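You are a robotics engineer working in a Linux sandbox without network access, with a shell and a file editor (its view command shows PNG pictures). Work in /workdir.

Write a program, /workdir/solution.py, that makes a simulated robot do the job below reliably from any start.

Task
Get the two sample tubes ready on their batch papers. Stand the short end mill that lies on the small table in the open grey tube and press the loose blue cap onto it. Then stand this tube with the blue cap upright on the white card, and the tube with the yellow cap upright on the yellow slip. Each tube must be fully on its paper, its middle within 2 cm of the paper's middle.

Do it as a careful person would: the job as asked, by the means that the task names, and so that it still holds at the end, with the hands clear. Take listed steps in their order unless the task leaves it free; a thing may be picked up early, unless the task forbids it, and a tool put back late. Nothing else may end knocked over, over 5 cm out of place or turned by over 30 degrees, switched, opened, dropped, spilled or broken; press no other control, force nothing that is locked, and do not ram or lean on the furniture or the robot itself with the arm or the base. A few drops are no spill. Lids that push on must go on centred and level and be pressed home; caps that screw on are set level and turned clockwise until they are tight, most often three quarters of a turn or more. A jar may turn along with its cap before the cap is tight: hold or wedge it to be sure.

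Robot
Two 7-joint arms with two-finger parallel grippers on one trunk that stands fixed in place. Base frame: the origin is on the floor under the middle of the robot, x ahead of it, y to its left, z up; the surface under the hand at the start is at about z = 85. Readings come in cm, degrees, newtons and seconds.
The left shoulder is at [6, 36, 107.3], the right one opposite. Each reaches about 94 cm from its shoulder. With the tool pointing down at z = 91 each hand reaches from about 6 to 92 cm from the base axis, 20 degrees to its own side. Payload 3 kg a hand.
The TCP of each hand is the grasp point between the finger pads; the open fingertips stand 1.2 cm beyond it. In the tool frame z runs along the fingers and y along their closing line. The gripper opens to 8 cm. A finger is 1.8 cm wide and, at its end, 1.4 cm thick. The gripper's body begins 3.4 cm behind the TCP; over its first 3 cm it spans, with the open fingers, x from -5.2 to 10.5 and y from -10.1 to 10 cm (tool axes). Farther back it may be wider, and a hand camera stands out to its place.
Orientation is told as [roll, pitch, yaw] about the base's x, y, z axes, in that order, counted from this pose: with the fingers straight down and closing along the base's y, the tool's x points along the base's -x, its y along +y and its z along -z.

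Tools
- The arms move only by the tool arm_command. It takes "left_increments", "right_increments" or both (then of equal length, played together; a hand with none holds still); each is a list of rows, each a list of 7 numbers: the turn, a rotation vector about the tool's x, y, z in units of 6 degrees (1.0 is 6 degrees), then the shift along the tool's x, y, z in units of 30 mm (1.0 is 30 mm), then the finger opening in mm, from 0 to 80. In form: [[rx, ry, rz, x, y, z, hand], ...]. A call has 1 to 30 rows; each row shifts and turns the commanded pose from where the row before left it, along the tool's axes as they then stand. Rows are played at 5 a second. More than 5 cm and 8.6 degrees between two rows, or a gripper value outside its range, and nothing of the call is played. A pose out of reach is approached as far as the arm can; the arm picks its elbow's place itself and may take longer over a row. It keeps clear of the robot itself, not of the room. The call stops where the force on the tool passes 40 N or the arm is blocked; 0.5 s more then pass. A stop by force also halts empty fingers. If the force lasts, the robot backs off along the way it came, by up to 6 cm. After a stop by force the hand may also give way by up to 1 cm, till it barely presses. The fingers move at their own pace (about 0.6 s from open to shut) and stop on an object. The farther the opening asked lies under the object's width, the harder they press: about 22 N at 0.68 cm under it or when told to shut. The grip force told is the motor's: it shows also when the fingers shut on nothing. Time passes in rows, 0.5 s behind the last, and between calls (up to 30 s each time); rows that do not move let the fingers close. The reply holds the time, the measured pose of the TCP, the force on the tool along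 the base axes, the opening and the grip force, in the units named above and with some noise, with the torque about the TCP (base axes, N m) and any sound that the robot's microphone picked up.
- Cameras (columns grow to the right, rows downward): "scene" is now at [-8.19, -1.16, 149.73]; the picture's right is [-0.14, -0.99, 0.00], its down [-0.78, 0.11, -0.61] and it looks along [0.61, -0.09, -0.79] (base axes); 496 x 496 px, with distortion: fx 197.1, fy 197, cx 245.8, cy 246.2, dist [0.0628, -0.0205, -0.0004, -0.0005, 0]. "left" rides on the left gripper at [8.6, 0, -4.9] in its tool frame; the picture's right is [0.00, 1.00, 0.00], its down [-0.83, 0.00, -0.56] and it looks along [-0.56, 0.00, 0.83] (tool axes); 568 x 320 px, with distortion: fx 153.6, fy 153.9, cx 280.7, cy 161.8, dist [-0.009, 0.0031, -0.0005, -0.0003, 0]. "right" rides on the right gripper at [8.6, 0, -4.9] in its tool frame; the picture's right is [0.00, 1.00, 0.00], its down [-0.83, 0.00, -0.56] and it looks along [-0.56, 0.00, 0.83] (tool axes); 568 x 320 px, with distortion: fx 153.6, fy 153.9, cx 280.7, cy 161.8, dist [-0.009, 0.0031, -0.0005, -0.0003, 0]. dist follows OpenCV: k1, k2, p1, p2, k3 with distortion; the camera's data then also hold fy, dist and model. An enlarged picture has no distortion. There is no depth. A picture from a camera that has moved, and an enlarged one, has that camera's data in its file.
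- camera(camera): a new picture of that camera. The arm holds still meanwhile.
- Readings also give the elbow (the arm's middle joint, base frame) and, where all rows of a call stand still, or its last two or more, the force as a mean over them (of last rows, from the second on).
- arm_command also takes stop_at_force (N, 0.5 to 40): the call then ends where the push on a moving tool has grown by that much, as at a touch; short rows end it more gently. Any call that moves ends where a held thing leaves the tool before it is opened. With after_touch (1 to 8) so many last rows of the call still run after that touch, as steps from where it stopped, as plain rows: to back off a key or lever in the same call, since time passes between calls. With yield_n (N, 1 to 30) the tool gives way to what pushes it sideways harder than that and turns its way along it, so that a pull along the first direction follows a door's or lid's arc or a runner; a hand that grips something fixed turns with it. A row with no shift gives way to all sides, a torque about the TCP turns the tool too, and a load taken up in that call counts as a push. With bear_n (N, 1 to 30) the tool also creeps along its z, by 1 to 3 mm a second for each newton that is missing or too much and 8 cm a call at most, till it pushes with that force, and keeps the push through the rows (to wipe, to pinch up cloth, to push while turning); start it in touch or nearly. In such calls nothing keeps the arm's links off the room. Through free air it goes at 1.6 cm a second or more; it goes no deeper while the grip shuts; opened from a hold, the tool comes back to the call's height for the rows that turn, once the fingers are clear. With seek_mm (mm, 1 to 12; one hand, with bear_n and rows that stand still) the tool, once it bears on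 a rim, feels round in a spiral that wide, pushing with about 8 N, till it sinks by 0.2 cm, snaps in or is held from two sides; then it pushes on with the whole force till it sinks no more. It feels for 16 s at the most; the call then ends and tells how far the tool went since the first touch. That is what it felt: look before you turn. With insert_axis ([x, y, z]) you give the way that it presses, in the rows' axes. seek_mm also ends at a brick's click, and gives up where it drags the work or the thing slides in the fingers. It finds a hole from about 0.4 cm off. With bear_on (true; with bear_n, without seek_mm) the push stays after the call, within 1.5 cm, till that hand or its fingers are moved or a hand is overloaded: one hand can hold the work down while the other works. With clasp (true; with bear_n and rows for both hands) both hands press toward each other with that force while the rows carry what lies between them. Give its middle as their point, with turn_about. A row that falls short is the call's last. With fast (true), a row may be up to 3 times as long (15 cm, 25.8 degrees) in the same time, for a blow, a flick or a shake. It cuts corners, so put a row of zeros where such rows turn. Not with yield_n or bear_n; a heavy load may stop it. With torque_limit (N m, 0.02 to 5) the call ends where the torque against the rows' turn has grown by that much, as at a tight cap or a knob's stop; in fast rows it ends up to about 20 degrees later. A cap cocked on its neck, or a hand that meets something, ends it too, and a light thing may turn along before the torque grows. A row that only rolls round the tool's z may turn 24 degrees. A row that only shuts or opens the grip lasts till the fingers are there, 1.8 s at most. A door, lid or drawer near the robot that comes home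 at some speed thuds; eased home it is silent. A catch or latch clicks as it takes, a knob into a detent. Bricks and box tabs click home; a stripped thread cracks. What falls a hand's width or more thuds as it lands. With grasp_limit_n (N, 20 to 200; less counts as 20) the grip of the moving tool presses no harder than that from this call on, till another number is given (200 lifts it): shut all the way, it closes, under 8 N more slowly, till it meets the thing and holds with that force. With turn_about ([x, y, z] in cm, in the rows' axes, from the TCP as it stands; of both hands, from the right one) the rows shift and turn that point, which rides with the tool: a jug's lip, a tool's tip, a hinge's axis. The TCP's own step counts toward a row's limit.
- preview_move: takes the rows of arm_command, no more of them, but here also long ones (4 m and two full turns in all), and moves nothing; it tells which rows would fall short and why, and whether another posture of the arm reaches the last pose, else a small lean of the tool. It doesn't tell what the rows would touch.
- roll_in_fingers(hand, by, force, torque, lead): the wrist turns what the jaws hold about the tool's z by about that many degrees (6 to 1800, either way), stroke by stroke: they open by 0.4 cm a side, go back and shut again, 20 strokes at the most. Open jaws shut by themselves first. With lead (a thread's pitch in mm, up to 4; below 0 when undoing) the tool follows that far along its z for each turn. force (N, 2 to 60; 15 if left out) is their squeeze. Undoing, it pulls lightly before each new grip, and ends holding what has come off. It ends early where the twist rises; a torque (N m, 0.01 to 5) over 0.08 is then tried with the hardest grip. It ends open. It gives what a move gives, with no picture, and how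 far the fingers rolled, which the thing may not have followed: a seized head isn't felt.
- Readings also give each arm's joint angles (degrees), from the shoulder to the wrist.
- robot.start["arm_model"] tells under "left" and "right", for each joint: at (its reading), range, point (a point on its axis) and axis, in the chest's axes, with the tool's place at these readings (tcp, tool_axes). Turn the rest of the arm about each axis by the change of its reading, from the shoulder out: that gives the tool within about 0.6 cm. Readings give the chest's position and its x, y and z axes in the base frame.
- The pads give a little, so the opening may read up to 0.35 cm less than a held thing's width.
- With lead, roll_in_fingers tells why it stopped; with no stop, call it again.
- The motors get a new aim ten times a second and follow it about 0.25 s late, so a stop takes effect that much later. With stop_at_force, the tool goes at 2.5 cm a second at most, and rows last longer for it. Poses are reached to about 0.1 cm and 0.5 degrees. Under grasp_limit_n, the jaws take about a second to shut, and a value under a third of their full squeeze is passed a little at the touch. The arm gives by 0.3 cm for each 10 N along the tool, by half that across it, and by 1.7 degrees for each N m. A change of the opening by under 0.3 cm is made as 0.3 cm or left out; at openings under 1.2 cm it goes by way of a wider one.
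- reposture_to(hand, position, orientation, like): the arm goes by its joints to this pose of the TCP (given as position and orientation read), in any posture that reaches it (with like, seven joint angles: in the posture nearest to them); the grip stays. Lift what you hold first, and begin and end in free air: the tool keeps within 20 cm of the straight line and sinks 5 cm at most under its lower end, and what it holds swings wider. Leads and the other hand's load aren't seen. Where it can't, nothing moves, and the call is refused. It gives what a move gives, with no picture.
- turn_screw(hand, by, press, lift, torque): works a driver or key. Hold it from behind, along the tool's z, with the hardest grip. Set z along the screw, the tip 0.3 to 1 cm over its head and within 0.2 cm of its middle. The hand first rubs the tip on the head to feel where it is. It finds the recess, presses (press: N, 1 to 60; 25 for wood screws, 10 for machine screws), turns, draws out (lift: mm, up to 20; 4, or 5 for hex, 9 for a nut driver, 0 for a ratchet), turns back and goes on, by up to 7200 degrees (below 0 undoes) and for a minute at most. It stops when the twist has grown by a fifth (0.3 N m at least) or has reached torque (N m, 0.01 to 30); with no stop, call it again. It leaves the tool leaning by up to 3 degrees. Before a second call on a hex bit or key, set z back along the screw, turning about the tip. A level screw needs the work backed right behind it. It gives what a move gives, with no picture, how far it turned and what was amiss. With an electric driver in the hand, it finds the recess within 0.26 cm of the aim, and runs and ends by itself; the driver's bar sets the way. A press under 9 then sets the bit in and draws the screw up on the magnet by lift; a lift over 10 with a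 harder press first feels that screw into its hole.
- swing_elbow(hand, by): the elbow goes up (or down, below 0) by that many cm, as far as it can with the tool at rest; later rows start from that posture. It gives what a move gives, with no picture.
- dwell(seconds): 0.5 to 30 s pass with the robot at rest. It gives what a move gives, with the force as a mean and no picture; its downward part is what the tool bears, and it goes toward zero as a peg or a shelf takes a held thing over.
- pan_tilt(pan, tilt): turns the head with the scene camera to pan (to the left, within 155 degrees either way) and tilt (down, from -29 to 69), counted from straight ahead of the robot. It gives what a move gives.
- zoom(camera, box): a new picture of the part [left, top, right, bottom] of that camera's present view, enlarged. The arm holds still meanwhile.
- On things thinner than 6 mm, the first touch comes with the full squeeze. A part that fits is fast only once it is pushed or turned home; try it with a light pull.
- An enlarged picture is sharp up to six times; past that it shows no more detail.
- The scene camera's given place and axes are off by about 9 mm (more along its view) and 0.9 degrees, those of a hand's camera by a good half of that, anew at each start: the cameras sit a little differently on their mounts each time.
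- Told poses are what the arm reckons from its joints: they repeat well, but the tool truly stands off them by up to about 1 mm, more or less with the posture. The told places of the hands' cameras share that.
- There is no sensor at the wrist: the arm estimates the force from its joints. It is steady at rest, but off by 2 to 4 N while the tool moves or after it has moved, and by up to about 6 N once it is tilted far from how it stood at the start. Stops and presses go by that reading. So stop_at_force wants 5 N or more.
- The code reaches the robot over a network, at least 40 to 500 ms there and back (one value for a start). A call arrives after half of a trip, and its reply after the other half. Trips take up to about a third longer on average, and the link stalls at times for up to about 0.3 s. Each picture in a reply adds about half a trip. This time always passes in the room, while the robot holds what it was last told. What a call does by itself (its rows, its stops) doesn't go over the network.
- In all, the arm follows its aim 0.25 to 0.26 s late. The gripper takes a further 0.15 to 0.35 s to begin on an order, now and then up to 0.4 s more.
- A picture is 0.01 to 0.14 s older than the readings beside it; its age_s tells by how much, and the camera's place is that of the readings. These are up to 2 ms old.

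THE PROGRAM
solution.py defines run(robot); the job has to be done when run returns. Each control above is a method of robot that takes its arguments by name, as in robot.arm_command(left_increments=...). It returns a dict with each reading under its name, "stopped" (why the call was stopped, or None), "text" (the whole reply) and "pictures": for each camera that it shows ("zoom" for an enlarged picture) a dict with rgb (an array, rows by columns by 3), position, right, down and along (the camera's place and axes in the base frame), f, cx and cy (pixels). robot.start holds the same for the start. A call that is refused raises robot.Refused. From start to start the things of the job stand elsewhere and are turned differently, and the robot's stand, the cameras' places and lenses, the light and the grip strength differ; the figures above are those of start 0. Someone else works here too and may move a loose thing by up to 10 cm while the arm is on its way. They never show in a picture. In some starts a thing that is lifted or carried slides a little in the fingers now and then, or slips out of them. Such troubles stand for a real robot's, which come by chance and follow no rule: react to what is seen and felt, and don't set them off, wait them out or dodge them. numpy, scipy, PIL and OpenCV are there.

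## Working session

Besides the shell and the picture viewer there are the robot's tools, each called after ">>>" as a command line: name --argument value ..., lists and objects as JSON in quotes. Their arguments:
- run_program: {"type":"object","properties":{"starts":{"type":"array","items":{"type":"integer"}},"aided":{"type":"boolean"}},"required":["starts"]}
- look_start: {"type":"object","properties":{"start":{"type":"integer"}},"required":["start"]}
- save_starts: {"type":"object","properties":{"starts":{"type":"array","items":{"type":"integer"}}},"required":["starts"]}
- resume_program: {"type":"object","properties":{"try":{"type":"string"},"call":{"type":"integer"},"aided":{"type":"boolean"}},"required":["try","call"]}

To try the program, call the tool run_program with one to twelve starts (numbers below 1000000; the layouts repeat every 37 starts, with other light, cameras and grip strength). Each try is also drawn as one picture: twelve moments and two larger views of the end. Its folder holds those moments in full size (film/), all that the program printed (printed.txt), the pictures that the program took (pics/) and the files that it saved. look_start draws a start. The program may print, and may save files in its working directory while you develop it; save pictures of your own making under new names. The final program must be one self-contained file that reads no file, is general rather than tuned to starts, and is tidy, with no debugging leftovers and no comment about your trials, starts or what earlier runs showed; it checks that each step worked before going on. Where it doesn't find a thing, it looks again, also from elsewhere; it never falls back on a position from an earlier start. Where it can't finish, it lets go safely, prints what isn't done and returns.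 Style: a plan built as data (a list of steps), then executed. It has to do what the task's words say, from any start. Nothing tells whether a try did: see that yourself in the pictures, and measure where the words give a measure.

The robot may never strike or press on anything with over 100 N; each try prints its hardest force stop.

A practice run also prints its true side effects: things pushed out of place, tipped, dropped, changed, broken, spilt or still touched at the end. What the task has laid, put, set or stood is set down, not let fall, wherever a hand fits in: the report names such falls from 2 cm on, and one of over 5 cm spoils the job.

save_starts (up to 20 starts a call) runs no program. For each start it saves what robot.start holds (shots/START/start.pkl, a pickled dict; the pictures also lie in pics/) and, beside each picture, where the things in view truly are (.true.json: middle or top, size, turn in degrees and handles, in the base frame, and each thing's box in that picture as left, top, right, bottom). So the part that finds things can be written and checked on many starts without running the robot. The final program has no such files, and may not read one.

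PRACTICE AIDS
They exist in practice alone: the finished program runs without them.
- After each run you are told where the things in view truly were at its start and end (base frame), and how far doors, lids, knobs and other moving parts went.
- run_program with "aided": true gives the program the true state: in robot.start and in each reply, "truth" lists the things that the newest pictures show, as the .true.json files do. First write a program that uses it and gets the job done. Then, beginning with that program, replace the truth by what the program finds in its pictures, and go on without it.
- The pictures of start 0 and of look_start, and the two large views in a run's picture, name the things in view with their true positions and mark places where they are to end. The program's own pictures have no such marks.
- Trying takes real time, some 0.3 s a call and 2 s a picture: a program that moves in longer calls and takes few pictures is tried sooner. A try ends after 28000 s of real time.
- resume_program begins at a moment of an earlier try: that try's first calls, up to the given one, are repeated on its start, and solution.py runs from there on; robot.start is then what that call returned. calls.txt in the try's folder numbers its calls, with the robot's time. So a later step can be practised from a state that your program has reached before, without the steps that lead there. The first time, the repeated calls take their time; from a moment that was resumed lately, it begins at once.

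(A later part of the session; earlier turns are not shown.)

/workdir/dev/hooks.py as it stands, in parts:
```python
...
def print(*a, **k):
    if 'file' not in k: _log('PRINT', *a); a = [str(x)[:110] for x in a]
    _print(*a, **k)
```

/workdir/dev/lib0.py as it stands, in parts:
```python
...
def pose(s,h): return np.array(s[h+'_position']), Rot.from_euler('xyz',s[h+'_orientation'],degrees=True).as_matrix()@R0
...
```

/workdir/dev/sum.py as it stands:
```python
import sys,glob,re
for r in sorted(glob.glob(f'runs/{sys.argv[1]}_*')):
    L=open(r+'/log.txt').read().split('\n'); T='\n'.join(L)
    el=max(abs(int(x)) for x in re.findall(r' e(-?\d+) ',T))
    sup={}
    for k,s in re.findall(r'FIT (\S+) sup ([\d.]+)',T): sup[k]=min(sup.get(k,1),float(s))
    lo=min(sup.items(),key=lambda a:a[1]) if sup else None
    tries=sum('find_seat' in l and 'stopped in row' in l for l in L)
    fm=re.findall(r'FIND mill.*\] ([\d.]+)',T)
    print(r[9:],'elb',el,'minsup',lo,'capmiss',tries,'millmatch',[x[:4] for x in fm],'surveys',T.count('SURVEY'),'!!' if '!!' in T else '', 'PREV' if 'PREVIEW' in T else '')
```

>>> run_program --starts '[0,2,8,10,11,12,13,14,15,17,18,19]' --aided true

```text
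start 0: the program ran to its end; ended at 382 s after 250 calls; force stops 0; side effects: tube tipped; picture: runs/012_start0/film.png
truly, at the start (base frame, cm): short sample mill middle [56.5, 7.0, 85.5], turned 90.0 degrees; tube top [58.2, 11.5, 85.4], turned 72.0 degrees; short tool tube middle [58.2, 11.5, 89.7], turned 72.0 degrees; batch card middle [68.0, -24.0, 85.0], turned 90.0 degrees; short tool tube middle [39.5, 19.4, 89.7], turned 55.0 degrees; spent batch slip middle [66.0, 20.0, 85.0], its own corners [[69.8, 13.7, 85.0], [69.8, 26.3, 85.0], [62.2, 26.3, 85.0], [62.2, 13.6, 85.0]], 100% lying open; tube cap middle [39.5, 19.4, 94.0], turned 55.0 degrees; rubber stamp middle [50.0, -27.0, 88.9], turned 90.0 degrees; tube cap middle [54.0, -14.0, 85.7], turned 90.0 degrees; ink pad middle [33.0, -22.0, 85.8], turned 90.0 degrees; emergency stop middle [64.7, -62.0, 113.0], slid to -0.0 (shut 0.0, open 0.8); sample cup middle [30.0, 0.0, 88.0], turned 90.0 degrees
truly, at the end (base frame, cm): short sample mill middle [66.6, -26.4, 85.9], turned 54.0 degrees; tube top [63.0, -23.8, 86.4], turned 56.0 degrees; short tool tube middle [66.5, -26.3, 86.5], turned 56.0 degrees; batch card middle [67.8, -24.0, 85.0], turned 90.0 degrees; short tool tube middle [39.5, 19.4, 89.7], turned 55.0 degrees; spent batch slip middle [66.0, 20.0, 85.0], its own corners [[69.8, 13.7, 85.0], [69.8, 26.3, 85.0], [62.2, 26.3, 85.0], [62.2, 13.6, 85.0]], 100% lying open; tube cap middle [39.5, 19.4, 94.0], turned 55.0 degrees; rubber stamp middle [50.0, -27.0, 88.9], turned 90.0 degrees; tube cap middle [70.0, -28.7, 86.7], turned -132.0 degrees; ink pad middle [33.0, -22.0, 85.8], turned 90.0 degrees
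truly, parts that move: emergency stop slides from 0 (shut) to 8 (open) mm: -0 at the start, -0 to -0 on the way, -0 at the end
setback: the tube did not meet the table
setback: the yellow is nowhere to be seen
setback: the tube is nowhere to be seen
setback: the tube is nowhere to be seen
setback: the yellow is nowhere to be seen
setback: the tube is nowhere to be seen
setback: the tube is nowhere to be seen
setback: the yellow is nowhere to be seen
setback: the tube is nowhere to be seen
not done: stand the blue-capped tube on the white card; stand the yellow-capped tube on the yellow slip

start 2: the program ran to its end; ended at 424 s after 309 calls; force stops 0; side effects: none; picture: runs/012_start2/film.png
truly, at the start (base frame, cm): short sample mill middle [56.5, 7.0, 85.5], turned 90.0 degrees; tube top [37.0, -5.4, 85.4], turned -84.0 degrees; short tool tube middle [37.0, -5.4, 89.7], turned -84.0 degrees; batch card middle [68.0, -24.0, 85.0], turned 90.0 degrees; short tool tube middle [52.8, -0.1, 89.7], turned 177.0 degrees; spent batch slip middle [66.0, 20.0, 85.0], its own corners [[69.8, 13.7, 85.0], [69.8, 26.3, 85.0], [62.2, 26.3, 85.0], [62.2, 13.6, 85.0]], 100% lying open; rubber stamp middle [50.0, -27.0, 88.9], turned 90.0 degrees; tube cap middle [52.8, -0.1, 94.0], turned 177.0 degrees; tube cap middle [54.0, -14.0, 85.7], turned 90.0 degrees; ink pad middle [33.0, -22.0, 85.8], turned 90.0 degrees; sample cup middle [30.0, 0.0, 88.0], turned 90.0 degrees; emergency stop middle [64.7, -62.0, 113.0], slid to -0.0 (shut 0.0, open 0.8)
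truly, at the end (base frame, cm): short sample mill middle [68.1, -23.7, 89.9], turned -14.0 degrees; tube top [68.0, -24.0, 85.4], turned -93.0 degrees; short tool tube middle [68.0, -24.0, 89.7], turned -93.0 degrees; batch card middle [68.0, -24.0, 85.0], turned 90.0 degrees; short tool tube middle [66.1, 20.1, 89.7], turned 178.0 degrees; spent batch slip middle [66.0, 20.0, 85.0], its own corners [[69.8, 13.7, 85.0], [69.8, 26.3, 85.0], [62.2, 26.3, 85.0], [62.2, 13.6, 85.0]], 100% lying open; tube cap middle [66.1, 20.1, 94.0], turned 178.0 degrees; rubber stamp middle [50.0, -27.0, 88.9], turned 90.0 degrees; tube cap middle [68.0, -24.0, 94.1], turned 116.0 degrees; ink pad middle [33.0, -22.0, 85.8], turned 90.0 degrees
truly, parts that move: emergency stop slides from 0 (shut) to 8 (open) mm: -0 at the start, -0 to -0 on the way, -0 at the end
setback: the mill did not go into the tube
setback: stopped in row 4 (left hand): the held thing left the tool; the commanded pose is now the measured on
setback: stopped in row 4 (left hand): the held thing left the tool; the commanded pose is now the measured on
all steps done

start 8: the program ran to its end; ended at 1154 s after 862 calls; force stops 0; side effects: none; picture: runs/012_start8/film.png
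truly, at the start (base frame, cm): short sample mill middle [56.4, 7.0, 85.5], turned 90.0 degrees; tube top [61.0, -12.9, 85.4], turned -121.0 degrees; short tool tube middle [61.0, -12.9, 89.7], turned -121.0 degrees; batch card middle [68.0, -24.0, 85.0], turned 90.0 degrees; short tool tube middle [43.2, 15.4, 89.7], turned -80.0 degrees; spent batch slip middle [66.0, 20.0, 85.0], its own corners [[69.8, 13.7, 85.0], [69.8, 26.4, 85.0], [62.2, 26.4, 85.0], [62.2, 13.7, 85.0]], 100% lying open; rubber stamp middle [50.0, -27.0, 88.9], turned 90.0 degrees; tube cap middle [43.2, 15.4, 94.0], turned -80.0 degrees; tube cap middle [54.0, -14.0, 85.7], turned 90.0 degrees; ink pad middle [33.0, -22.0, 85.8], turned 90.0 degrees; sample cup middle [30.0, 0.0, 88.0], turned 90.0 degrees
truly, at the end (base frame, cm): short sample mill middle [29.3, -29.9, 89.8], turned 168.0 degrees; tube top [29.2, -30.4, 85.4], turned -77.0 degrees; short tool tube middle [29.2, -30.4, 89.7], turned -77.0 degrees; batch card middle [68.0, -24.0, 85.0], turned 90.0 degrees; short tool tube middle [43.2, 15.4, 89.7], turned -80.0 degrees; spent batch slip middle [66.0, 20.0, 85.0], its own corners [[69.8, 13.7, 85.0], [69.8, 26.4, 85.0], [62.2, 26.4, 85.0], [62.2, 13.7, 85.0]], 100% lying open; tube cap middle [43.2, 15.4, 94.0], turned -80.0 degrees; rubber stamp middle [50.0, -27.0, 88.9], turned 90.0 degrees; tube cap middle [29.2, -30.4, 94.0], turned 177.0 degrees; ink pad middle [33.0, -22.0, 85.8], turned 90.0 degrees
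truly, parts that move: clamp switch turns from 0 (shut) to 60 (open) degrees: 0 at the start, 0 to 0 on the way, 0 at the end
setback: stopped in row 6 (left hand): the held thing left the tool; the commanded pose is now the measured on
setback: stopped in row 5 (left hand): the held thing left the tool; the commanded pose is now the measured on
setback: stopped in row 5 (left hand): the held thing left the tool; the commanded pose is now the measured on
not done: stand the blue-capped tube on the white card; stand the yellow-capped tube on the yellow slip

start 10: the program ran to its end; ended at 540 s after 392 calls; force stops 0; side effects: tube tipped; picture: runs/012_start10/film.png
truly, at the start (base frame, cm): short sample mill middle [61.4, 7.0, 85.5], turned 90.0 degrees; tube top [80.4, -3.3, 85.4], turned 113.0 degrees; short tool tube middle [80.4, -3.3, 89.7], turned 113.0 degrees; batch card middle [73.0, -24.0, 85.0], turned 90.0 degrees; short tool tube middle [52.8, 7.3, 89.7], turned 177.0 degrees; spent batch slip middle [71.0, 20.0, 85.0], its own corners [[74.8, 13.7, 85.0], [74.8, 26.4, 85.0], [67.2, 26.4, 85.0], [67.2, 13.7, 85.0]], 100% lying open; tube cap middle [52.8, 7.3, 94.0], turned 177.0 degrees; rubber stamp middle [55.0, -27.0, 88.9], turned 90.0 degrees; emergency stop middle [69.7, -62.0, 113.0], slid to -0.0 (shut 0.0, open 0.8); tube cap middle [59.0, -14.0, 85.7], turned 90.0 degrees; ink pad middle [38.0, -22.0, 85.8], turned 90.0 degrees; sample cup middle [35.0, 0.0, 88.0], turned 90.0 degrees
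truly, at the end (base frame, cm): short sample mill middle [28.8, -30.0, 85.8], turned 55.0 degrees; tube top [32.6, -32.5, 86.4], turned 55.0 degrees; short tool tube middle [29.1, -30.1, 86.4], turned 55.0 degrees; batch card middle [73.0, -24.0, 85.0], turned 90.0 degrees; short tool tube middle [52.8, 7.3, 89.7], turned 177.0 degrees; spent batch slip middle [71.0, 20.0, 85.0], its own corners [[74.8, 13.7, 85.0], [74.8, 26.4, 85.0], [67.2, 26.4, 85.0], [67.2, 13.7, 85.0]], 100% lying open; tube cap middle [52.8, 7.3, 94.0], turned 177.0 degrees; rubber stamp middle [55.0, -27.0, 88.9], turned 90.0 degrees; ink pad middle [38.0, -22.0, 85.8], turned 90.0 degrees
truly, parts that move: emergency stop slides from 0 (shut) to 8 (open) mm: -0 at the start, -0 to -0 on the way, -0 at the end
setback: the tube is nowhere to be seen
setback: the tube is nowhere to be seen
setback: the tube is nowhere to be seen
setback: the tube is nowhere to be seen
setback: the tube is nowhere to be seen
setback: the tube is nowhere to be seen
setback: the tube is nowhere to be seen
setback: the tube is nowhere to be seen
setback: the tube is nowhere to be seen
not done: stand the blue-capped tube on the white card; stand the yellow-capped tube on the yellow slip

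start 11: the program ran to its end; ended at 1131 s after 859 calls; force stops 0; side effects: none; picture: runs/012_start11/film.png
truly, at the start (base frame, cm): short sample mill middle [61.5, 7.0, 85.5], turned 90.0 degrees; tube top [81.2, -13.1, 85.4], turned 38.0 degrees; short tool tube middle [81.2, -13.1, 89.7], turned 38.0 degrees; batch card middle [73.0, -24.0, 85.0], turned 90.0 degrees; short tool tube middle [41.1, 11.0, 89.7], turned -177.0 degrees; spent batch slip middle [71.0, 20.0, 85.0], its own corners [[74.8, 13.7, 85.0], [74.8, 26.3, 85.0], [67.2, 26.3, 85.0], [67.2, 13.6, 85.0]], 100% lying open; tube cap middle [41.1, 11.0, 94.0], turned -177.0 degrees; rubber stamp middle [55.0, -27.0, 88.9], turned 90.0 degrees; tube cap middle [59.0, -14.0, 85.7], turned 90.0 degrees; emergency stop middle [69.7, -62.0, 113.0], slid to -0.0 (shut 0.0, open 0.8); ink pad middle [38.0, -22.0, 85.8], turned 90.0 degrees; sample cup middle [35.0, 0.0, 88.0], turned 90.0 degrees
truly, at the end (base frame, cm): short sample mill middle [72.8, -23.8, 89.9], turned -6.0 degrees; tube top [73.0, -24.0, 85.4], turned 42.0 degrees; short tool tube middle [73.0, -24.0, 89.7], turned 42.0 degrees; batch card middle [73.0, -24.0, 85.0], turned 90.0 degrees; short tool tube middle [41.1, 11.0, 89.7], turned -177.0 degrees; spent batch slip middle [71.0, 20.0, 85.0], its own corners [[74.8, 13.7, 85.0], [74.8, 26.3, 85.0], [67.2, 26.3, 85.0], [67.2, 13.6, 85.0]], 100% lying open; tube cap middle [73.0, -24.0, 94.1], turned 34.0 degrees; rubber stamp middle [55.0, -27.0, 88.9], turned 90.0 degrees; tube cap middle [41.1, 11.0, 94.0], turned -177.0 degrees; ink pad middle [38.0, -22.0, 85.8], turned 90.0 degrees
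truly, parts that move: emergency stop slides from 0 (shut) to 8 (open) mm: -0 at the start, -0 to -0 on the way, -0 at the end
not done: stand the blue-capped tube on the white card; stand the yellow-capped tube on the yellow slip

start 12: the program ran to its end; ended at 315 s after 189 calls; force stops 0; side effects: none; picture: runs/012_start12/film.png
truly, at the start (base frame, cm): short sample mill middle [56.4, 2.0, 85.5], turned 90.0 degrees; tube top [76.1, 0.1, 85.4], turned 51.0 degrees; short tool tube middle [76.1, 0.1, 89.7], turned 51.0 degrees; batch card middle [68.0, -29.0, 85.0], turned 90.0 degrees; short tool tube middle [55.5, 18.5, 89.7], turned -2.0 degrees; spent batch slip middle [66.0, 15.0, 85.0], its own corners [[69.8, 8.7, 85.0], [69.8, 21.4, 85.0], [62.2, 21.4, 85.0], [62.2, 8.7, 85.0]], 100% lying open; tube cap middle [55.5, 18.5, 94.0], turned -2.0 degrees; tube cap middle [54.0, -19.0, 85.7], turned 90.0 degrees; rubber stamp middle [50.0, -32.0, 88.9], turned 90.0 degrees; ink pad middle [33.0, -27.0, 85.8], turned 90.0 degrees; sample cup middle [30.0, -5.0, 88.0], turned 90.0 degrees
truly, at the end (base frame, cm): short sample mill middle [67.9, -28.8, 89.9], turned -163.0 degrees; tube top [68.0, -28.9, 85.4], turned 52.0 degrees; short tool tube middle [68.0, -28.9, 89.7], turned 52.0 degrees; batch card middle [68.0, -29.0, 85.0], turned 90.0 degrees; short tool tube middle [66.0, 15.1, 89.7], turned -2.0 degrees; spent batch slip middle [66.0, 15.0, 85.0], its own corners [[69.8, 8.7, 85.0], [69.8, 21.4, 85.0], [62.2, 21.4, 85.0], [62.2, 8.7, 85.0]], 100% lying open; tube cap middle [66.0, 15.1, 94.0], turned -2.0 degrees; tube cap middle [68.0, -28.9, 94.1], turned 120.0 degrees; rubber stamp middle [50.0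, -32.0, 88.9], turned 90.0 degrees; ink pad middle [33.0, -27.0, 85.8], turned 90.0 degrees
all steps done

start 13: the program ran to its end; ended at 932 s after 492 calls; force stops 2, the hardest at 40 N; side effects: none; picture: runs/012_start13/film.png
truly, at the start (base frame, cm): short sample mill middle [56.5, -3.0, 85.5], turned 90.0 degrees; tube top [36.5, -19.4, 85.4], turned 180.0 degrees; short tool tube middle [36.5, -19.4, 89.7], turned 180.0 degrees; batch card middle [68.0, -34.0, 85.0], turned 90.0 degrees; short tool tube middle [55.4, 0.4, 89.7], turned 12.0 degrees; spent batch slip middle [66.0, 10.0, 85.0], its own corners [[69.8, 3.7, 85.0], [69.8, 16.4, 85.0], [62.2, 16.4, 85.0], [62.2, 3.7, 85.0]], 100% lying open; rubber stamp middle [50.0, -37.0, 88.9], turned 90.0 degrees; tube cap middle [54.0, -24.0, 85.7], turned 90.0 degrees; ink pad middle [33.0, -32.0, 85.8], turned 90.0 degrees; tube cap middle [55.4, 0.4, 94.0], turned 12.0 degrees; sample cup middle [30.0, -10.0, 88.0], turned 90.0 degrees; bottle cap middle [36.0, -78.0, 98.0], turned 90.0 degrees; bath concentrate bottle middle [36.0, -78.0, 91.7], turned 90.0 degrees
truly, at the end (base frame, cm): short sample mill middle [68.0, -33.9, 89.9], turned -126.0 degrees; tube top [68.0, -34.0, 85.4], turned -172.0 degrees; short tool tube middle [68.0, -34.0, 89.7], turned -172.0 degrees; batch card middle [68.0, -34.0, 85.0], turned 90.0 degrees; short tool tube middle [65.9, 10.0, 89.7], turned 15.0 degrees; spent batch slip middle [66.0, 10.0, 85.0], its own corners [[69.8, 3.7, 85.0], [69.8, 16.4, 85.0], [62.2, 16.4, 85.0], [62.2, 3.7, 85.0]], 100% lying open; tube cap middle [65.9, 10.0, 94.0], turned 15.0 degrees; rubber stamp middle [50.0, -37.0, 88.9],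 turned 90.0 degrees; tube cap middle [68.0, -34.0, 94.1], turned 105.0 degrees; ink pad middle [33.0, -32.0, 85.8], turned 90.0 degrees
setback: stopped in row 4 (left hand): the held thing left the tool; the commanded pose is now the measured on
setback: the mill did not go into the tube
setback: stopped in row 9 (left hand): the held thing left the tool; the commanded pose is now the measured on
setback: the mill did not go into the tube
setback: stopped in row 9 (left hand): the held thing left the tool; the commanded pose is now the measured on
setback: stopped in row 6 (left hand): the held thing left the tool; the commanded pose is now the measured on
all steps done

start 14: the program ran to its end; ended at 257 s after 187 calls; force stops 0; side effects: none; picture: runs/012_start14/film.png
truly, at the start (base frame, cm): short sample mill middle [61.4, 7.0, 85.5], turned 90.0 degrees; tube top [59.5, -6.5, 85.4], turned -111.0 degrees; short tool tube middle [59.5, -6.5, 89.7], turned -111.0 degrees; batch card middle [73.0, -24.0, 85.0], turned 90.0 degrees; short tool tube middle [44.0, 24.8, 89.7], turned -71.0 degrees; spent batch slip middle [71.0, 20.0, 85.0], its own corners [[74.8, 13.7, 85.0], [74.8, 26.4, 85.0], [67.2, 26.4, 85.0], [67.2, 13.7, 85.0]], 100% lying open; rubber stamp middle [55.0, -27.0, 88.9], turned 90.0 degrees; tube cap middle [44.0, 24.8, 94.0], turned -71.0 degrees; tube cap middle [59.0, -14.0, 85.7], turned 90.0 degrees; ink pad middle [38.0, -22.0, 85.8], turned 90.0 degrees; sample cup middle [35.0, 0.0, 88.0], turned 90.0 degrees
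truly, at the end (base frame, cm): short sample mill middle [73.0, -24.0, 89.9], turned -27.0 degrees; tube top [73.0, -24.0, 85.4], turned -111.0 degrees; short tool tube middle [73.0, -24.0, 89.7], turned -111.0 degrees; batch card middle [73.0, -24.0, 85.0], turned 90.0 degrees; short tool tube middle [71.0, 20.0, 89.7], turned -71.0 degrees; spent batch slip middle [71.0, 20.0, 85.0], its own corners [[74.8, 13.7, 85.0], [74.8, 26.4, 85.0], [67.2, 26.4, 85.0], [67.2, 13.7, 85.0]], 100% lying open; tube cap middle [71.0, 20.0, 94.0], turned -71.0 degrees; tube cap middle [73.0, -24.0, 94.1], turned 120.0 degrees; rubber stamp middle [55.0, -27.0, 88.9], turned 90.0 degrees; ink pad middle [38.0, -22.0, 85.8], turned 90.0 degrees
all steps done

start 15: the program ran to its end; ended at 277 s after 187 calls; force stops 0; side effects: none; picture: runs/012_start15/film.png
truly, at the start (base frame, cm): short sample mill middle [56.5, 2.0, 85.5], turned 90.0 degrees; tube top [58.4, -7.2, 85.4], turned -25.0 degrees; short tool tube middle [58.4, -7.2, 89.7], turned -25.0 degrees; batch card middle [68.0, -29.0, 85.0], turned 90.0 degrees; short tool tube middle [47.7, 9.4, 89.7], turned 104.0 degrees; spent batch slip middle [66.0, 15.0, 85.0], its own corners [[69.8, 8.7, 85.0], [69.8, 21.3, 85.0], [62.2, 21.3, 85.0], [62.2, 8.6, 85.0]], 100% lying open; rubber stamp middle [50.0, -32.0, 88.9], turned 90.0 degrees; tube cap middle [54.0, -19.0, 85.7], turned 90.0 degrees; ink pad middle [33.0, -27.0, 85.8], turned 90.0 degrees; tube cap middle [47.7, 9.4, 94.0], turned 104.0 degrees; sample cup middle [30.0, -5.0, 88.0], turned 90.0 degrees
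truly, at the end (base frame, cm): short sample mill middle [67.8, -29.0, 89.9], turned -155.0 degrees; tube top [67.9, -29.1, 85.4], turned -25.0 degrees; short tool tube middle [67.9, -29.1, 89.7], turned -25.0 degrees; batch card middle [68.0, -29.0, 85.0], turned 90.0 degrees; short tool tube middle [66.0, 15.0, 89.7], turned 105.0 degrees; spent batch slip middle [66.0, 15.0, 85.0], its own corners [[69.8, 8.6, 85.0], [69.8, 21.3, 85.0], [62.2, 21.3, 85.0], [62.2, 8.6, 85.0]], 100% lying open; tube cap middle [66.0, 15.0, 94.0], turned 105.0 degrees; tube cap middle [67.9, -29.1, 94.1], turned 105.0 degrees; rubber stamp middle [50.0, -32.0, 88.9], turned 90.0 degrees; ink pad middle [33.0, -27.0, 85.8], turned 90.0 degrees
all steps done

start 17: the program ran to its end; ended at 332 s after 217 calls; force stops 0; side effects: none; picture: runs/012_start17/film.png
truly, at the start (base frame, cm): short sample mill middle [56.5, -3.0, 85.5], turned 90.0 degrees; tube top [48.8, -19.5, 85.4], turned 121.0 degrees; short tool tube middle [48.8, -19.5, 89.7], turned 121.0 degrees; batch card middle [68.0, -34.0, 85.0], turned 90.0 degrees; short tool tube middle [53.7, 9.7, 89.7], turned 94.0 degrees; spent batch slip middle [66.0, 10.0, 85.0], its own corners [[69.8, 3.7, 85.0], [69.8, 16.4, 85.0], [62.2, 16.4, 85.0], [62.2, 3.7, 85.0]], 100% lying open; tube cap middle [53.7, 9.7, 94.0], turned 94.0 degrees; rubber stamp middle [50.0, -37.0, 88.9], turned 90.0 degrees; ink pad middle [33.0, -32.0, 85.8], turned 90.0 degrees; tube cap middle [54.0, -24.0, 85.7], turned 90.0 degrees; sample cup middle [30.0, -10.0, 88.0], turned 90.0 degrees; emergency stop middle [64.7, -72.0, 113.0], slid to -0.0 (shut 0.0, open 0.8)
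truly, at the end (base frame, cm): short sample mill middle [68.1, -34.2, 89.9], turned -31.0 degrees; tube top [68.1, -34.0, 85.4], turned 122.0 degrees; short tool tube middle [68.1, -34.0, 89.7], turned 122.0 degrees; batch card middle [68.0, -34.0, 85.0], turned 90.0 degrees; short tool tube middle [66.0, 10.1, 89.7], turned 96.0 degrees; spent batch slip middle [66.0, 10.0, 85.0], its own corners [[69.8, 3.7, 85.0], [69.8, 16.4, 85.0], [62.2, 16.4, 85.0], [62.2, 3.7, 85.0]], 100% lying open; tube cap middle [66.0, 10.1, 94.0], turned 96.0 degrees; tube cap middle [68.1, -34.0, 94.1], turned 30.0 degrees; rubber stamp middle [50.0, -37.0, 88.9], turned 90.0 degrees; ink pad middle [33.0, -32.0, 85.8], turned 90.0 degrees
truly, parts that move: emergency stop slides from 0 (shut) to 8 (open) mm: -0 at the start, -0 to -0 on the way, -0 at the end
all steps done

start 18: the program ran to its end; ended at 833 s after 574 calls; force stops 0; side effects: tube tipped; picture: runs/012_start18/film.png
truly, at the start (base frame, cm): short sample mill middle [56.4, 7.0, 85.5], turned 90.0 degrees; tube top [75.2, -15.1, 85.4], turned -35.0 degrees; short tool tube middle [75.2, -15.1, 89.7], turned -35.0 degrees; batch card middle [68.0, -24.0, 85.0], turned 90.0 degrees; short tool tube middle [25.8, 15.1, 89.7], turned -174.0 degrees; spent batch slip middle [66.0, 20.0, 85.0], its own corners [[69.8, 13.7, 85.0], [69.8, 26.4, 85.0], [62.2, 26.4, 85.0], [62.2, 13.7, 85.0]], 100% lying open; rubber stamp middle [50.0, -27.0, 88.9], turned 90.0 degrees; tube cap middle [54.0, -14.0, 85.7], turned 90.0 degrees; tube cap middle [25.8, 15.1, 94.0], turned -174.0 degrees; sample cup middle [30.0, 0.0, 88.0], turned 90.0 degrees; ink pad middle [33.0, -22.0, 85.8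], turned 90.0 degrees
truly, at the end (base frame, cm): short sample mill middle [28.0, -26.9, 86.6], turned 17.0 degrees; tube top [28.5, -31.3, 87.4], turned 7.0 degrees; short tool tube middle [27.9, -27.1, 87.2], turned 7.0 degrees; batch card middle [68.0, -24.0, 85.0], turned 90.0 degrees; short tool tube middle [65.5, 20.2, 89.7], turned -175.0 degrees; spent batch slip middle [66.0, 20.0, 85.0], its own corners [[69.8, 13.7, 85.0], [69.8, 26.4, 85.0], [62.2, 26.4, 85.0], [62.2, 13.7, 85.0]], 100% lying open; rubber stamp middle [50.0, -27.0, 88.9], turned 90.0 degrees; ink pad middle [33.0, -22.0, 85.8], turned 90.0 degrees; tube cap middle [27.3, -22.8, 87.0], turned -171.0 degrees; tube cap middle [65.5, 20.2, 94.0], turned -175.0 degrees; sample cup middle [30.0, 0.0, 88.0], turned 90.0 degrees
truly, parts that move: clamp switch turns from 0 (shut) to 60 (open) degrees: 0 at the start, 0 to 0 on the way, 0 at the end
setback: the yellow is nowhere to be seen
setback: the yellow is nowhere to be seen
setback: the yellow is nowhere to be seen
setback: the yellow is nowhere to be seen
setback: the yellow is nowhere to be seen
setback: the yellow is nowhere to be seen
setback: the card is not where it was
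setback: the tube is nowhere to be seen
setback: the tube is nowhere to be seen
setback: the tube is nowhere to be seen
setback: the tube is nowhere to be seen
setback: the tube is nowhere to be seen
setback: the tube is nowhere to be seen
setback: the tube is nowhere to be seen
setback: the tube is nowhere to be seen
not done: stand the blue-capped tube on the white card

start 19: the program ran to its end; ended at 410 s after 232 calls; force stops 0; side effects: none; picture: runs/012_start19/film.png
truly, at the start (base frame, cm): short sample mill middle [61.5, -3.0, 85.5], turned 90.0 degrees; tube top [68.8, -24.3, 85.4], turned 126.0 degrees; short tool tube middle [68.8, -24.3, 89.7], turned 126.0 degrees; batch card middle [73.0, -34.0, 85.0], turned 90.0 degrees; short tool tube middle [44.4, -8.2, 89.7], turned -140.0 degrees; spent batch slip middle [71.0, 10.0, 85.0], its own corners [[74.8, 3.7, 85.0], [74.8, 16.3, 85.0], [67.2, 16.3, 85.0], [67.2, 3.6, 85.0]], 100% lying open; rubber stamp middle [55.0, -37.0, 88.9], turned 90.0 degrees; ink pad middle [38.0, -32.0, 85.8], turned 90.0 degrees; tube cap middle [59.0, -24.0, 85.7], turned 90.0 degrees; emergency stop middle [69.7, -72.0, 113.0], slid to -0.0 (shut 0.0, open 0.8); tube cap middle [44.4, -8.2, 94.0], turned -140.0 degrees; bottle cap middle [41.0, -78.0, 98.0], turned 90.0 degrees; sample cup middle [35.0, -10.0, 88.0], turned 90.0 degrees
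truly, at the end (base frame, cm): short sample mill middle [62.8, -11.0, 85.5], turned -73.0 degrees; tube top [68.8, -24.3, 85.4], turned 126.0 degrees; short tool tube middle [68.8, -24.3, 89.7], turned 126.0 degrees; batch card middle [73.0, -34.0, 85.0], turned 90.0 degrees; short tool tube middle [44.4, -8.2, 89.7], turned -140.0 degrees; spent batch slip middle [71.0, 10.0, 85.0], its own corners [[74.8, 3.7, 85.0], [74.8, 16.3, 85.0], [67.2, 16.3, 85.0], [67.2, 3.6, 85.0]], 100% lying open; rubber stamp middle [55.0, -37.0, 88.9], turned 90.0 degrees; tube cap middle [44.4, -8.2, 94.0], turned -140.0 degrees; ink pad middle [38.0, -32.0, 85.8], turned 90.0 degrees; tube cap middle [59.0, -24.0, 85.7], turned 90.0 degrees; sample cup middle [35.0, -10.0, 88.0], turned 90.0 degrees
truly, parts that move: emergency stop slides from 0 (shut) to 8 (open) mm: -0 at the start, -0 to -0 on the way, -0 at the end
setback: the mill did not go into the tube
setback: the mill did not go into the tube
setback: the mill is not where it was
setback: the mill is not where it was
setback: the mill is not where it was
setback: the mill did not go into the tube
setback: the mill is not where it was
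not done: stand the end mill in the grey tube; press the blue cap onto the grey tube; stand the blue-capped tu
```

```bash
cd /workdir && python3 dev/sum.py 012; sq(){ sed 's/  */ /g; s/; the commanded pose.*\]/]/; s/the force on the tool changed by as much as was asked/touch/' | cut -c1-${1:-210}; }; n=$(grep -n "did not meet" runs/012_start0/log.txt | head -1 | cut -d: -f1); sed -n "$((n-14)),$((n+3))p" runs/012_start0/log.txt | sq; echo; grep SURVEY runs/012_start0/log.txt | tail -3 | sq 330; echo; grep SURVEY runs/012_start11/log.txt | sed -n '5,7p' | sq 330
```

```text
start0 elb 50 minsup ('examine:card', 0.39) capmiss 0 millmatch ['0.91'] surveys 13 !! 
start10 elb 42 minsup ('examine:card', 0.5) capmiss 0 millmatch ['0.75'] surveys 20 !! 
start11 elb 45 minsup ('examine:card', 0.5) capmiss 0 millmatch ['0.85'] surveys 29 !! 
start12 elb 47 minsup ('check_hold:mill', 0.33) capmiss 0 millmatch ['0.87'] surveys 6  
start13 elb 46 minsup ('check_hold:tube', 0.41) capmiss 0 millmatch ['0.84', '0.87', '0.87', '0.73', '0.75', '0.81', '0.88'] surveys 16  
start14 elb 46 minsup ('examine:tube', 0.64) capmiss 0 millmatch ['0.85'] surveys 6  
start15 elb 47 minsup ('check_hold:mill', 0.6) capmiss 0 millmatch ['0.87'] surveys 6  
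start17 elb 45 minsup ('examine:mill', 0.61) capmiss 0 millmatch ['0.88'] surveys 7  
start18 elb 48 minsup ('examine:card', 0.24) capmiss 0 millmatch ['0.86'] surveys 30 !! 
start19 elb 42 minsup ('examine:mill', 0.02) capmiss 0 millmatch ['0.84', '0.85', '0.81', '0.85', '0.83', '0.84', '0.86'] surveys 8 !! 
start2 elb 44 minsup ('check_hold:tube', 0.5) capmiss 0 millmatch ['0.86', '0.85', '0.84'] surveys 10  
start8 elb 47 minsup ('examine:card', 0.41) capmiss 0 millmatch ['0.91', '0.9', '0.87', '0.67'] surveys 29 !! 
[181 287.1] deliver/carry/take:tube r [ 67.91 -23.9 98.89] [ 0. -35. 150.] F [0.0, 2.7, 0.5] w 4.97 0.0 e-33 
[182 290.4] deliver/carry/take:tube r [ 67.98 -24.04 93.37] [ 0. -35. 150.] F [-0.5, 1.7, 1.2] w 4.97 0.1 e-33 
[183 290.4] FIT examine:tube sup 0.77 moved [-0.15 0.11 0. 0. 0. ] err [-0.24 0.13 0. ] tilt 0
[184 292.4] deliver/carry/take:tube r [ 67.77 -23.83 92.32] [ 0. -35. 150.] F [0.5, 1.8, 1.6] w 4.97 0.0 e-32 
[185 294.4] deliver/carry/take:tube r [ 67.78 -23.87 92.3 ] [ 0. -35. 150.] F [0.6, 1.7, 1.4] w 2.73 22.6 e-32 
[186 296.2] deliver/carry/take:tube r [ 67.81 -23.85 94.84] [ 0. -35. 150.] F [0.3, 3.5, -1.9] w 2.73 21.8 e-33 mill[ 67. -23.4 92.2]t29 tube[ 66.5 -23.1 92.3]t28 cap[ 68.3 -24.1 96.1]t28
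[187 296.2] FIT check_hold:tube sup 0.44 moved [ 0.5 -0.14 -0.41 0. 13.58] err [ 1.78 -0.88 -0.5 ] tilt 28
[188 300.1] deliver/carry:tube r [ 46.69 -14. 95.16] [ 0. -48. 150.] F [-0.1, 3.3, -0.5] w 2.7 21.9 e-32 mill[ 45.4 -13.3 92.8]t42 tube[ 44.9 -12.9 93.1]t42 cap[ 47.4 -14.4 96.3]t42
[189 303.2] deliver/carry:tube r [ 30.95 -24.54 95.16] [ 0. -48. 150.] F [-1.8, 3.1, 0.3] w 2.7 21.3 e-36 mill[ 29.6 -23.8 92.8]t42 tube[ 29.2 -23.5 93.1]t42 cap[ 31.7 -25. 96.3]t42
[190 304.8] deliver/carry:tube r [ 28.74 -31.28 95.13] [ 0. -48. 150.] F [-1.3, 4.8, 0.4] w 2.7 22.6 e-37 mill[ 27.4 -30.5 92.8]t42 tube[ 27. -30.2 93. ]t42 cap[ 29.4 -31.7 96.3]t42
[191 304.8] FIT check_hold:tube sup 0.55 moved [-0.06 -0.12 0. 0. 0.17] err [ 1.47 -1.08 -0.93] tilt 42
[192 304.8] FIT examine:card sup 0.39 moved [ 0.16 -0.05 0. -0.83 0. ] err [-39.24 -7.31 0. ] tilt 0
[193 307.0] deliver/carry:tube r [ 28.95 -31.37 93.75] [ 0. -49. 150.] F [-0.1, 3.0, 0.0] w 2.7 21.7 e-37 mill[ 27.6 -30.7 91.4]t42 tube[ 27.2 -30.4 91.7]t42 cap[ 29.7 -31.8 94.9]t42
[194 309.7] deliver/carry:tube r [ 29. -31.39 91.71] [ 0. -49. 150.] F [-1.3, 2.3, 0.0] w 2.7 21.8 e-37 mill[ 27.6 -30.7 89.3]t42 tube[ 27.2 -30.3 89.6]t42 cap[ 29.7 -31.8 92.8]t42
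[194 309.7] PRINT setback: the tube did not meet the table
[195 312.9] stand_back r [36.02 -8.94 95.24] [ 0. -49. 150.] F [-0.3, 2.1, -0.4] w 2.7 21.7 e-32 mill[34.7 -8.2 92.9]t42 tube[34.2 -7.9 93.2]t42 cap[36.7 -9.4 96.4]t42
[196 316.2] stand_back r [ 61.58 -20.99 95.33] [ 0. -49. 150.] F [-1.1, 4.1, -0.2] w 2.7 21.7 e-33 mill[ 60.3 -20.2 93. ]t42 tube[ 59.8 -19.9 93.3]t42 cap[ 62.3 -21.4 96.5]t42
[197 318.4] stand_back r [ 67.78 -23.79 94.89] [ -0. -35. 150.] F [-0.6, 3.2, -0.4] w 2.7 21.8 e-33 mill[ 67. -23.4 92.3]t28 tube[ 66.5 -23. 92.4]t28 cap[ 68.3 -24.1 96.2]t28

[238 366.7] SURVEY cap table[50. -0.2 0. ]0.48 card[ 28.8 -31.5 0. ]0.60!! slip[66. 20. 90.]0.95 pad[ 33. -22. 0.]0.78 stamp[ 50. -27.2 0. ]0.64 cup[30. -0.2 0. ]0.68 yellow[39.5 19.2 0. ]0.62 tube[ 63.2 -24.5 0. ]0.18 cap[ 71.5 -29.5 0. ]0.24 mill[ 47.8 -23.5 160. ]0.22
[243 372.2] SURVEY cap table[49.8 -0.2 0. ]0.40 card[ 67.8 -24. 90. ]0.60 slip[66.2 20. 90. ]0.95 pad[ 33.2 -22. 0. ]0.63 stamp[ 50. -27. 0.]0.60 cup[30.2 -0.2 0. ]0.74 yellow[39.5 19.2 0. ]0.28 tube[ 69.5 -28.2 0. ]0.21 cap[ 71.8 -29.5 0. ]0.31 mill[ 52.8 -30.5 170. ]0.21
[250 380.3] SURVEY cap table[50. -0.2 0. ]0.48 card[ 67.8 -24. 90. ]0.49 slip[66.2 20. 90. ]0.95 pad[ 33. -22. 0.]0.79 stamp[ 50.2 -27.2 0. ]0.59 cup[30.2 0. 0. ]0.62 yellow[39.5 19.2 0. ]0.62 tube[ 63.8 -25.2 0. ]0.29 cap[ 71.2 -29.5 0. ]0.22 mill[ 48. -23.5 160. ]0.21

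[167 226.2] SURVEY cap table[55. 0. 0.]0.51 card[ 33.6 -31.3 -0.3]0.59!! slip[71.1 20. 89.9]0.95 pad[ 38. -22. 0.]0.81 stamp[ 55. -27. 0.]0.63 cup[35. 0. 0.]0.75 yellow[41.3 11. 0. ]0.60 tube[ 73.1 -23.9 0. ]0.52 cap[ 77.5 -20.8 0. ]0.15 mill[ 52.8 -23.2 160. ]0.22
[198 264.3] SURVEY cap table[55. 0. 0.]0.51 card[ 73. -23.9 89.9]0.83 slip[71.1 20. 89.9]0.96 pad[ 38. -21.8 0. ]0.81 stamp[ 55. -27. 0.]0.63 cup[35. 0. 0.]0.75 yellow[41.3 11. 0. ]0.60 tube[ 33.6 -31.1 0. ]0.59 cap[ 28.8 -29.8 0. ]0.11 mill[ 58. -30.2 170. ]0.22
[231 307.1] SURVEY cap table[55. 0. 0.]0.51 card[ 33.6 -31.2 -0.3]0.60!! slip[71.1 20. 89.9]0.95 pad[ 38. -21.8 0. ]0.81 stamp[ 55.2 -27.2 0. ]0.64 cup[35. 0. 0.]0.74 yellow[41.3 11. 0. ]0.60 tube[ 73.1 -23.8 0. ]0.51 cap[ 77.5 -20.8 0. ]0.15 mill[ 52.8 -23.8 170. ]0.24
```

```bash
cd /workdir && cat > dev/sq <<'EOF'
#!/bin/bash
sed 's/  */ /g; s/; the commanded pose.*["'"'"']\]/]/; s/the force on the tool changed by as much as was asked/touch/; s/\[ /[/g; s/ \]/]/g; s/stopped in row/row/; s/ (\(left\|right\) hand)//' | cut -c1-${1:-210}
EOF
chmod +x dev/sq; python3 - <<'EOF'
import glob,re,collections
C=collections.defaultdict(list)
for r in sorted(glob.glob('/workdir/runs/01[12]_*')):
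    L=open(r+'/log.txt').read().split('\n')
    for i,l in enumerate(L):
        m=re.search(r'FIT check_hold:(tube|yellow) sup ([\d.]+).*tilt (\d+)',l)
        if m and '/take' in L[i-1]:
            o=re.findall(r'\[([^\]]*)\]',L[i-1]); pitch=float(o[2].split()[1]); w=re.search(r' w ([\d.]+)',L[i-1]).group(1)
            C[(m.group(1),'capped' if 'cap[' in L[i-1] else '',round(pitch/5)*5)].append(f'{r[-2:]}:t{m.group(3)}/w{w}')
for k in sorted(C): print(k,len(C[k]),' '.join(sorted(set(C[k]))[:22]))
EOF
for s in 10 18; do echo == $s; n=$(grep -n -E "tube\[[^]]*\]t[0-9][0-9]" runs/012_start$s/log.txt | head -1 | cut -d: -f1); sed -n "$((n-3)),$((n+9))p" runs/012_start$s/log.txt | dev/sq; done
```

```text
('tube', '', -20) 3 10:t0/w2.75 11:t0/w2.73 12:t0/w2.73
('tube', '', 0) 14 13:t0/w2.69 13:t0/w2.77 14:t0/w2.75 15:t0/w2.73 17:t0/w2.75 t0:t0/w2.73 t1:t1/w2.75 t2:t0/w2.69 t2:t0/w2.75 t8:t0/w2.69 t8:t0/w2.7
('tube', 'capped', -35) 32 18:t0/w2.7 18:t1/w2.7 18:t1/w2.73 18:t16/w2.73 t0:t28/w2.73 t8:t0/w2.7 t8:t0/w2.72 t8:t0/w2.74 t8:t0/w2.75 t8:t1/w2.7 t8:t1/w2.74 t8:t1/w2.75 t8:t2/w2.75
('tube', 'capped', 0) 12 10:t0/w2.75 11:t0/w2.73 12:t0/w2.73 13:t0/w2.77 14:t0/w2.75 15:t0/w2.73 17:t0/w2.7 18:t0/w2.7 t0:t0/w2.77 t1:t0/w2.74 t2:t1/w2.69 t8:t0/w2.7
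('tube', 'capped', 20) 32 10:t0/w2.75 10:t1/w2.75 10:t19/w2.72 11:t0/w2.7 11:t0/w2.73 11:t0/w2.75 11:t1/w2.73 t4:t1/w2.74
('yellow', '', 0) 11 12:t0/w2.74 13:t0/w2.73 14:t0/w2.71 15:t0/w2.76 17:t0/w2.7 t1:t0/w2.7 t2:t0/w2.72 t2:t0/w2.75 t4:t0/w2.72
('yellow', '', 20) 1 18:t0/w2.76
== 10
[331 471.5] FIT examine:tube sup 0.94 moved [-0.02 -0.01 0. 0. 0.] err [-0.03 0.04 0.] tilt 0
[332 473.2] deliver/carry/take:tube r [73.02 -23.89 92.38] [0. 20. 45.] F [-2.2, -1.5, 0.4] w 4.99 0.1 e-31 
[333 474.6] deliver/carry/take:tube r [73.02 -23.88 92.37] [0. 20. 45.] F [-2.2, -1.4, 0.4] w 2.75 29.8 e-31 cap[73. -24. 94.1]t0
[334 476.2] deliver/carry/take:tube r [72.97 -23.85 94.86] [0. 20. 45.] F [-1.7, -0.8, -2.0] w 2.72 30.1 e-31 mill[72.3 -24.6 92.1]t24 tube[72.1 -24.8 92.]t19 cap[73.1 -23.8 96.1]t19
[335 476.2] FIT check_hold:tube sup 0.62 moved [-0.45 -0.37 -0.71 0. 15.91] err [0.42 0.58 -0.49] tilt 19
[336 479.5] deliver/carry:tube r [52.77 -20.45 95.6] [-0. 5. 45.] F [-1.6, -0.7, -0.8] w 2.72 29.7 e-33 mill[52.6 -20.7 92.7]t7 tube[52.4 -20.8 92.6]t4 cap[52.6 -20.6 96.9]t4
[337 482.1] deliver/carry:tube r [33.48 -31.35 95.65] [-0. 4. 45.] F [-1.2, 0.4, -1.5] w 2.72 29.9 e-37 mill[33.3 -31.5 92.8]t8 tube[33.1 -31.7 92.6]t4 cap[33.3 -31.5 96.9]t4
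[338 482.1] FIT check_hold:tube sup 0.58 moved [0.03 -0.05 -0.03 0. 0.29] err [0.65 0.53 -0.37] tilt 4
[339 482.1] FIT examine:card sup 0.61 moved [-0.31 0.14 0. 0.01 0.] err [-39.59 -7.07 0.] tilt 0
[340 483.8] deliver/carry:tube r [33.18 -31.26 94.15] [0. 4. 45.] F [-1.1, -1.1, -0.8] w 2.72 30.1 e-37 mill[33. -31.4 91.3]t8 tube[32.8 -31.6 91.1]t3 cap[33. -31.4 95.4]t3
[341 486.0] deliver/carry:tube r [33.16 -31.29 92.81] [0. 4. 45.] F [-1.5, -0.6, -0.2] w 2.72 30.0 e-30 ["row 8: touch] mill[33. -31.4 89.9]t8 tube[32.8 -31.6 89.8]t3 cap[33. -31.4 94.1]t3
[342 487.4] deliver/carry/let_go r [33.16 -31.29 92.8] [0. 4. 45.] F [-1.6, -0.7, -0.1] w 5.02 0.2 e-30 mill[33.3 -32.5 89.9]t2 tube[33.5 -32.5 89.7]t2 cap[33.4 -32.4 94.1]t2
[343 489.0] deliver/carry/withdraw r [33.12 -31.27 98.92] [-0. 4. 45.] F [-1.1, -0.9, -0.6] w 5.02 0.1 e-30 ['heard: thud'] mill[28.8 -30. 85.8]t90 tube[29.1 -30.1 86.4]t90 cap[25.6 -27.6 86.4]t90
== 18
[204 295.1] FIT examine:tube sup 0.83 moved [-0.09 0.02 0. 0. 0.] err [-0.09 0.09 0.] tilt 0
[205 296.9] deliver/carry/take:tube r [28.75 -31.42 92.32] [0. -35. 150.] F [0.0, 0.2, 3.2] w 5.01 0.0 e-37 
[206 298.9] deliver/carry/take:tube r [28.76 -31.42 92.33] [0. -35. 150.] F [0.2, 0.2, 3.2] w 2.73 31.2 e-37 
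[207 300.6] deliver/carry/take:tube r [28.68 -31.44 94.83] [0. -35. 150.] F [-0.2, 0.8, -0.6] w 2.73 31.7 e-37 mill[28.2 -31. 92.3]t20 tube[27.9 -31. 92.2]t16 cap[28.9 -31.6 96.3]t16
[208 300.6] FIT check_hold:tube sup 0.82 moved [-0.32 0.21 -0.26 0. -10.34] err [0.42 -0.21 -0.25] tilt 16
[209 304.1] deliver/carry:tube r [48.1 -18.04 95.04] [0. -25. 150.] F [0.4, 0.8, 1.7] w 2.73 31.0 e-33 mill[48.1 -17.7 92.4]t10 tube[47.7 -17.8 92.3]t5 cap[48.1 -18. 96.6]t5
[210 306.8] deliver/carry:tube r [68.01 -23.92 95.07] [-0. -25. 150.] F [-1.3, -1.0, -0.4] w 2.73 30.5 e-33 mill[68. -23.7 92.4]t10 tube[67.7 -23.7 92.3]t5 cap[68. -23.9 96.6]t5
[211 306.8] FIT check_hold:tube sup 0.55 moved [-0.19 0.18 0.12 0. -6.16] err [0.3 -0.08 -0.02] tilt 5
[212 306.8] FIT examine:card sup 0.95 moved [0. -0.01 0. 0.09 0.] err [0.02 0.04 0.] tilt 0
[213 308.8] deliver/carry:tube r [67.91 -23.94 93.49] [0. -18. 150.] F [-1.1, -1.0, 0.3] w 2.73 30.8 e-33 mill[67.8 -23.6 90.8]t1 tube[67.8 -23.9 90.7]t1 cap[67.7 -23.8 95.]t1
[214 310.8] deliver/carry:tube r [67.96 -23.94 92.58] [0. -18. 150.] F [1.2, -1.6, 2.5] w 2.73 30.3 e-33 ["row 7: touch] mill[67.9 -23.5 89.9]t1 tube[67.9 -23.9 89.8]t1 cap[67.8 -23.8 94.1]t1
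[215 312.3] deliver/carry/let_go r [67.96 -23.94 92.58] [0. -18. 150.] F [1.0, -1.4, 2.7] w 5.01 0.1 e-33 mill[67.7 -23.9 89.9]t0 tube[67.6 -24.2 89.7]t0 cap[67.6 -24.2 94.1]t0
[216 314.0] deliver/carry/withdraw r [67.94 -23.94 98.91] [0. -18. 150.] F [1.9, 0.3, 0.4] w 5.01 0.0 e-33 
```

```bash
cd /workdir && for s in 19 2 13; do echo == $s; for n in $(grep -n "did not go into" runs/012_start$s/log.txt | head -2 | cut -d: -f1); do sed -n "$((n-4)),$((n-1))p" runs/012_start$s/log.txt | dev/sq 200; done; done; echo; grep -B2 "is not where" runs/012_start19/log.txt | head -8 | dev/sq
```

```text
== 19
[51 81.5] fill r [69.19 -24.53 104.44] [103. 90. 43.] F [0.1, -2.1, 0.9] w 0.88 32.3 e-37 mill[68.8 -23.8 100.7]t0
[52 81.5] FIT check_hold:mill sup 0.76 moved [-0.05 0.05 -0.13 0. 0.8] err [-0.05 0. -1.22] tilt 0
[53 83.3] fill r [69.53 -25.62 104.45] [86. 90. 26.] F [0.7, -2.9, 1.3] w 0.88 31.9 e-38 mill[69.1 -24.9 100.7]t0
[54 85.3] fill r [69.52 -25.6 102.61] [75. 90. 15.] F [0.3, -3.9, 3.2] w 0.88 31.9 e-38 ["row 6: touch] mill[69.2 -25. 98.9]t2 tube[68.8 -24.2 89.7]t1
[94 162.8] fill r [69.5 -24.67 104.51] [84. 90. 24.] F [0.4, -2.5, 0.1] w 0.88 32.2 e-38 mill[69.1 -24. 101.5]t1
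[95 162.8] FIT check_hold:mill sup 0.75 moved [-0.03 0.05 -0.45 0. 0.8] err [-0.01 0.04 -1.32] tilt 1
[96 164.5] fill r [69.47 -25.56 104.4] [78. 90. 18.] F [0.1, -1.9, 0.5] w 0.88 31.9 e-38 mill[69.1 -24.9 101.4]t1
[97 166.8] fill r [69.57 -25.57 101.85] [-145. 90. 155.] F [-0.3, -2.3, 2.0] w 0.88 32.5 e-38 ["row 8: touch] mill[69.2 -24.9 98.8]t1
== 2
[104 141.6] fill l [48.59 -2.24 104.48] [121. 90. -179.] F [0.8, -2.3, -1.4] w 0.88 39.1 e28 mill[48.2 -2.9 100.5]t0
[105 141.6] FIT check_hold:mill sup 0.74 moved [0.07 0.19 -0.42 0. -3.32] err [-0.09 -0.12 -0.45] tilt 0
[106 142.7] fill l [48.49 -2.37 104.54] [-3. 85. 57.] F [0.4, -2.6, -1.0] w 0.88 39.1 e28 mill[48.3 -2.7 100.5]t5
[107 144.5] fill l [48.44 -2.39 102.83] [2. 85. 62.] F [-0.1, -3.3, 0.6] w 0.88 38.9 e27 ["row 6: touch] mill[48.3 -2.6 98.8]t7
== 13
[134 249.4] fill l [48.47 -11.27 104.47] [-90. 90. -30.] F [-2.2, 2.4, -1.1] w 0.9 35.0 e21 mill[48.1 -12.2 100.8]t4
[135 249.4] FIT check_hold:mill sup 0.45 moved [0.19 0.31 0.46 0. -5.05] err [0.17 0.57 0.13] tilt 4
[136 251.7] fill l [48.23 -11.32 104.46] [-180. 85. -119.] F [-3.6, 1.4, -1.0] w 0.9 35.2 e21 mill[47.7 -12.5 100.8]t8
[137 254.0] fill l [48.19 -11.5 102.43] [-178. 85. -118.] F [-2.4, 1.9, 0.7] w 0.9 35.2 e21 ["row 7: touch] mill[47.5 -12.8 98.8]t11
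[230 442.2] fill l [65.68 -14.04 104.56] [-54. 90. 36.] F [-0.7, 4.9, 0.3] w 0.9 35.0 e25 mill[65.8 -15.1 100.5]t3
[231 442.2] FIT check_hold:mill sup 0.41 moved [-0.01 1.13 0.52 0. -15.36] err [-0.13 1.42 0.37] tilt 3
[232 444.8] fill l [65.63 -14.38 104.49] [180. 75. -90.] F [-1.7, 2.1, 0.0] w 0.9 35.6 e25 mill[65.7 -16.5 100.9]t19
[233 449.7] fill l [65.57 -14.48 95.67] [180. 75. -91.] F [0.3, 3.2, 0.7] w 0.9 35.6 e24 ['the left wrist leant on something, up to 15 N', 'stops so far: 1', 'row 20: the arm was blocked] mill[65.6 -1

[122 218.8] fill/take:mill r [65.05 -2.68 87.34] [0. -0. -178.] F [0.8, -0.4, 0.4] w 3.04 0.0 e-22 mill[62.8 -10.8 85.5]t90
[123 218.8] FIT examine:mill sup 0.02 moved [-0.01 0.1 0. 0.08 0.] err [-1.78 8.18 0.] tilt 90
[123 218.8] PRINT setback: the mill is not where it was
--
[141 250.0] fill/take:mill r [66.58 -9.55 87.34] [0. -0. -162.] F [0.3, -1.4, -0.6] w 2.95 0.1 e-24 
[142 250.0] FIT examine:mill sup 0.83 moved [-0.82 -0.37 0. -0.06 0.] err [-0.85 -0.28 0.] tilt 90
[142 250.0] PRINT setback: the mill is not where it was
--
```

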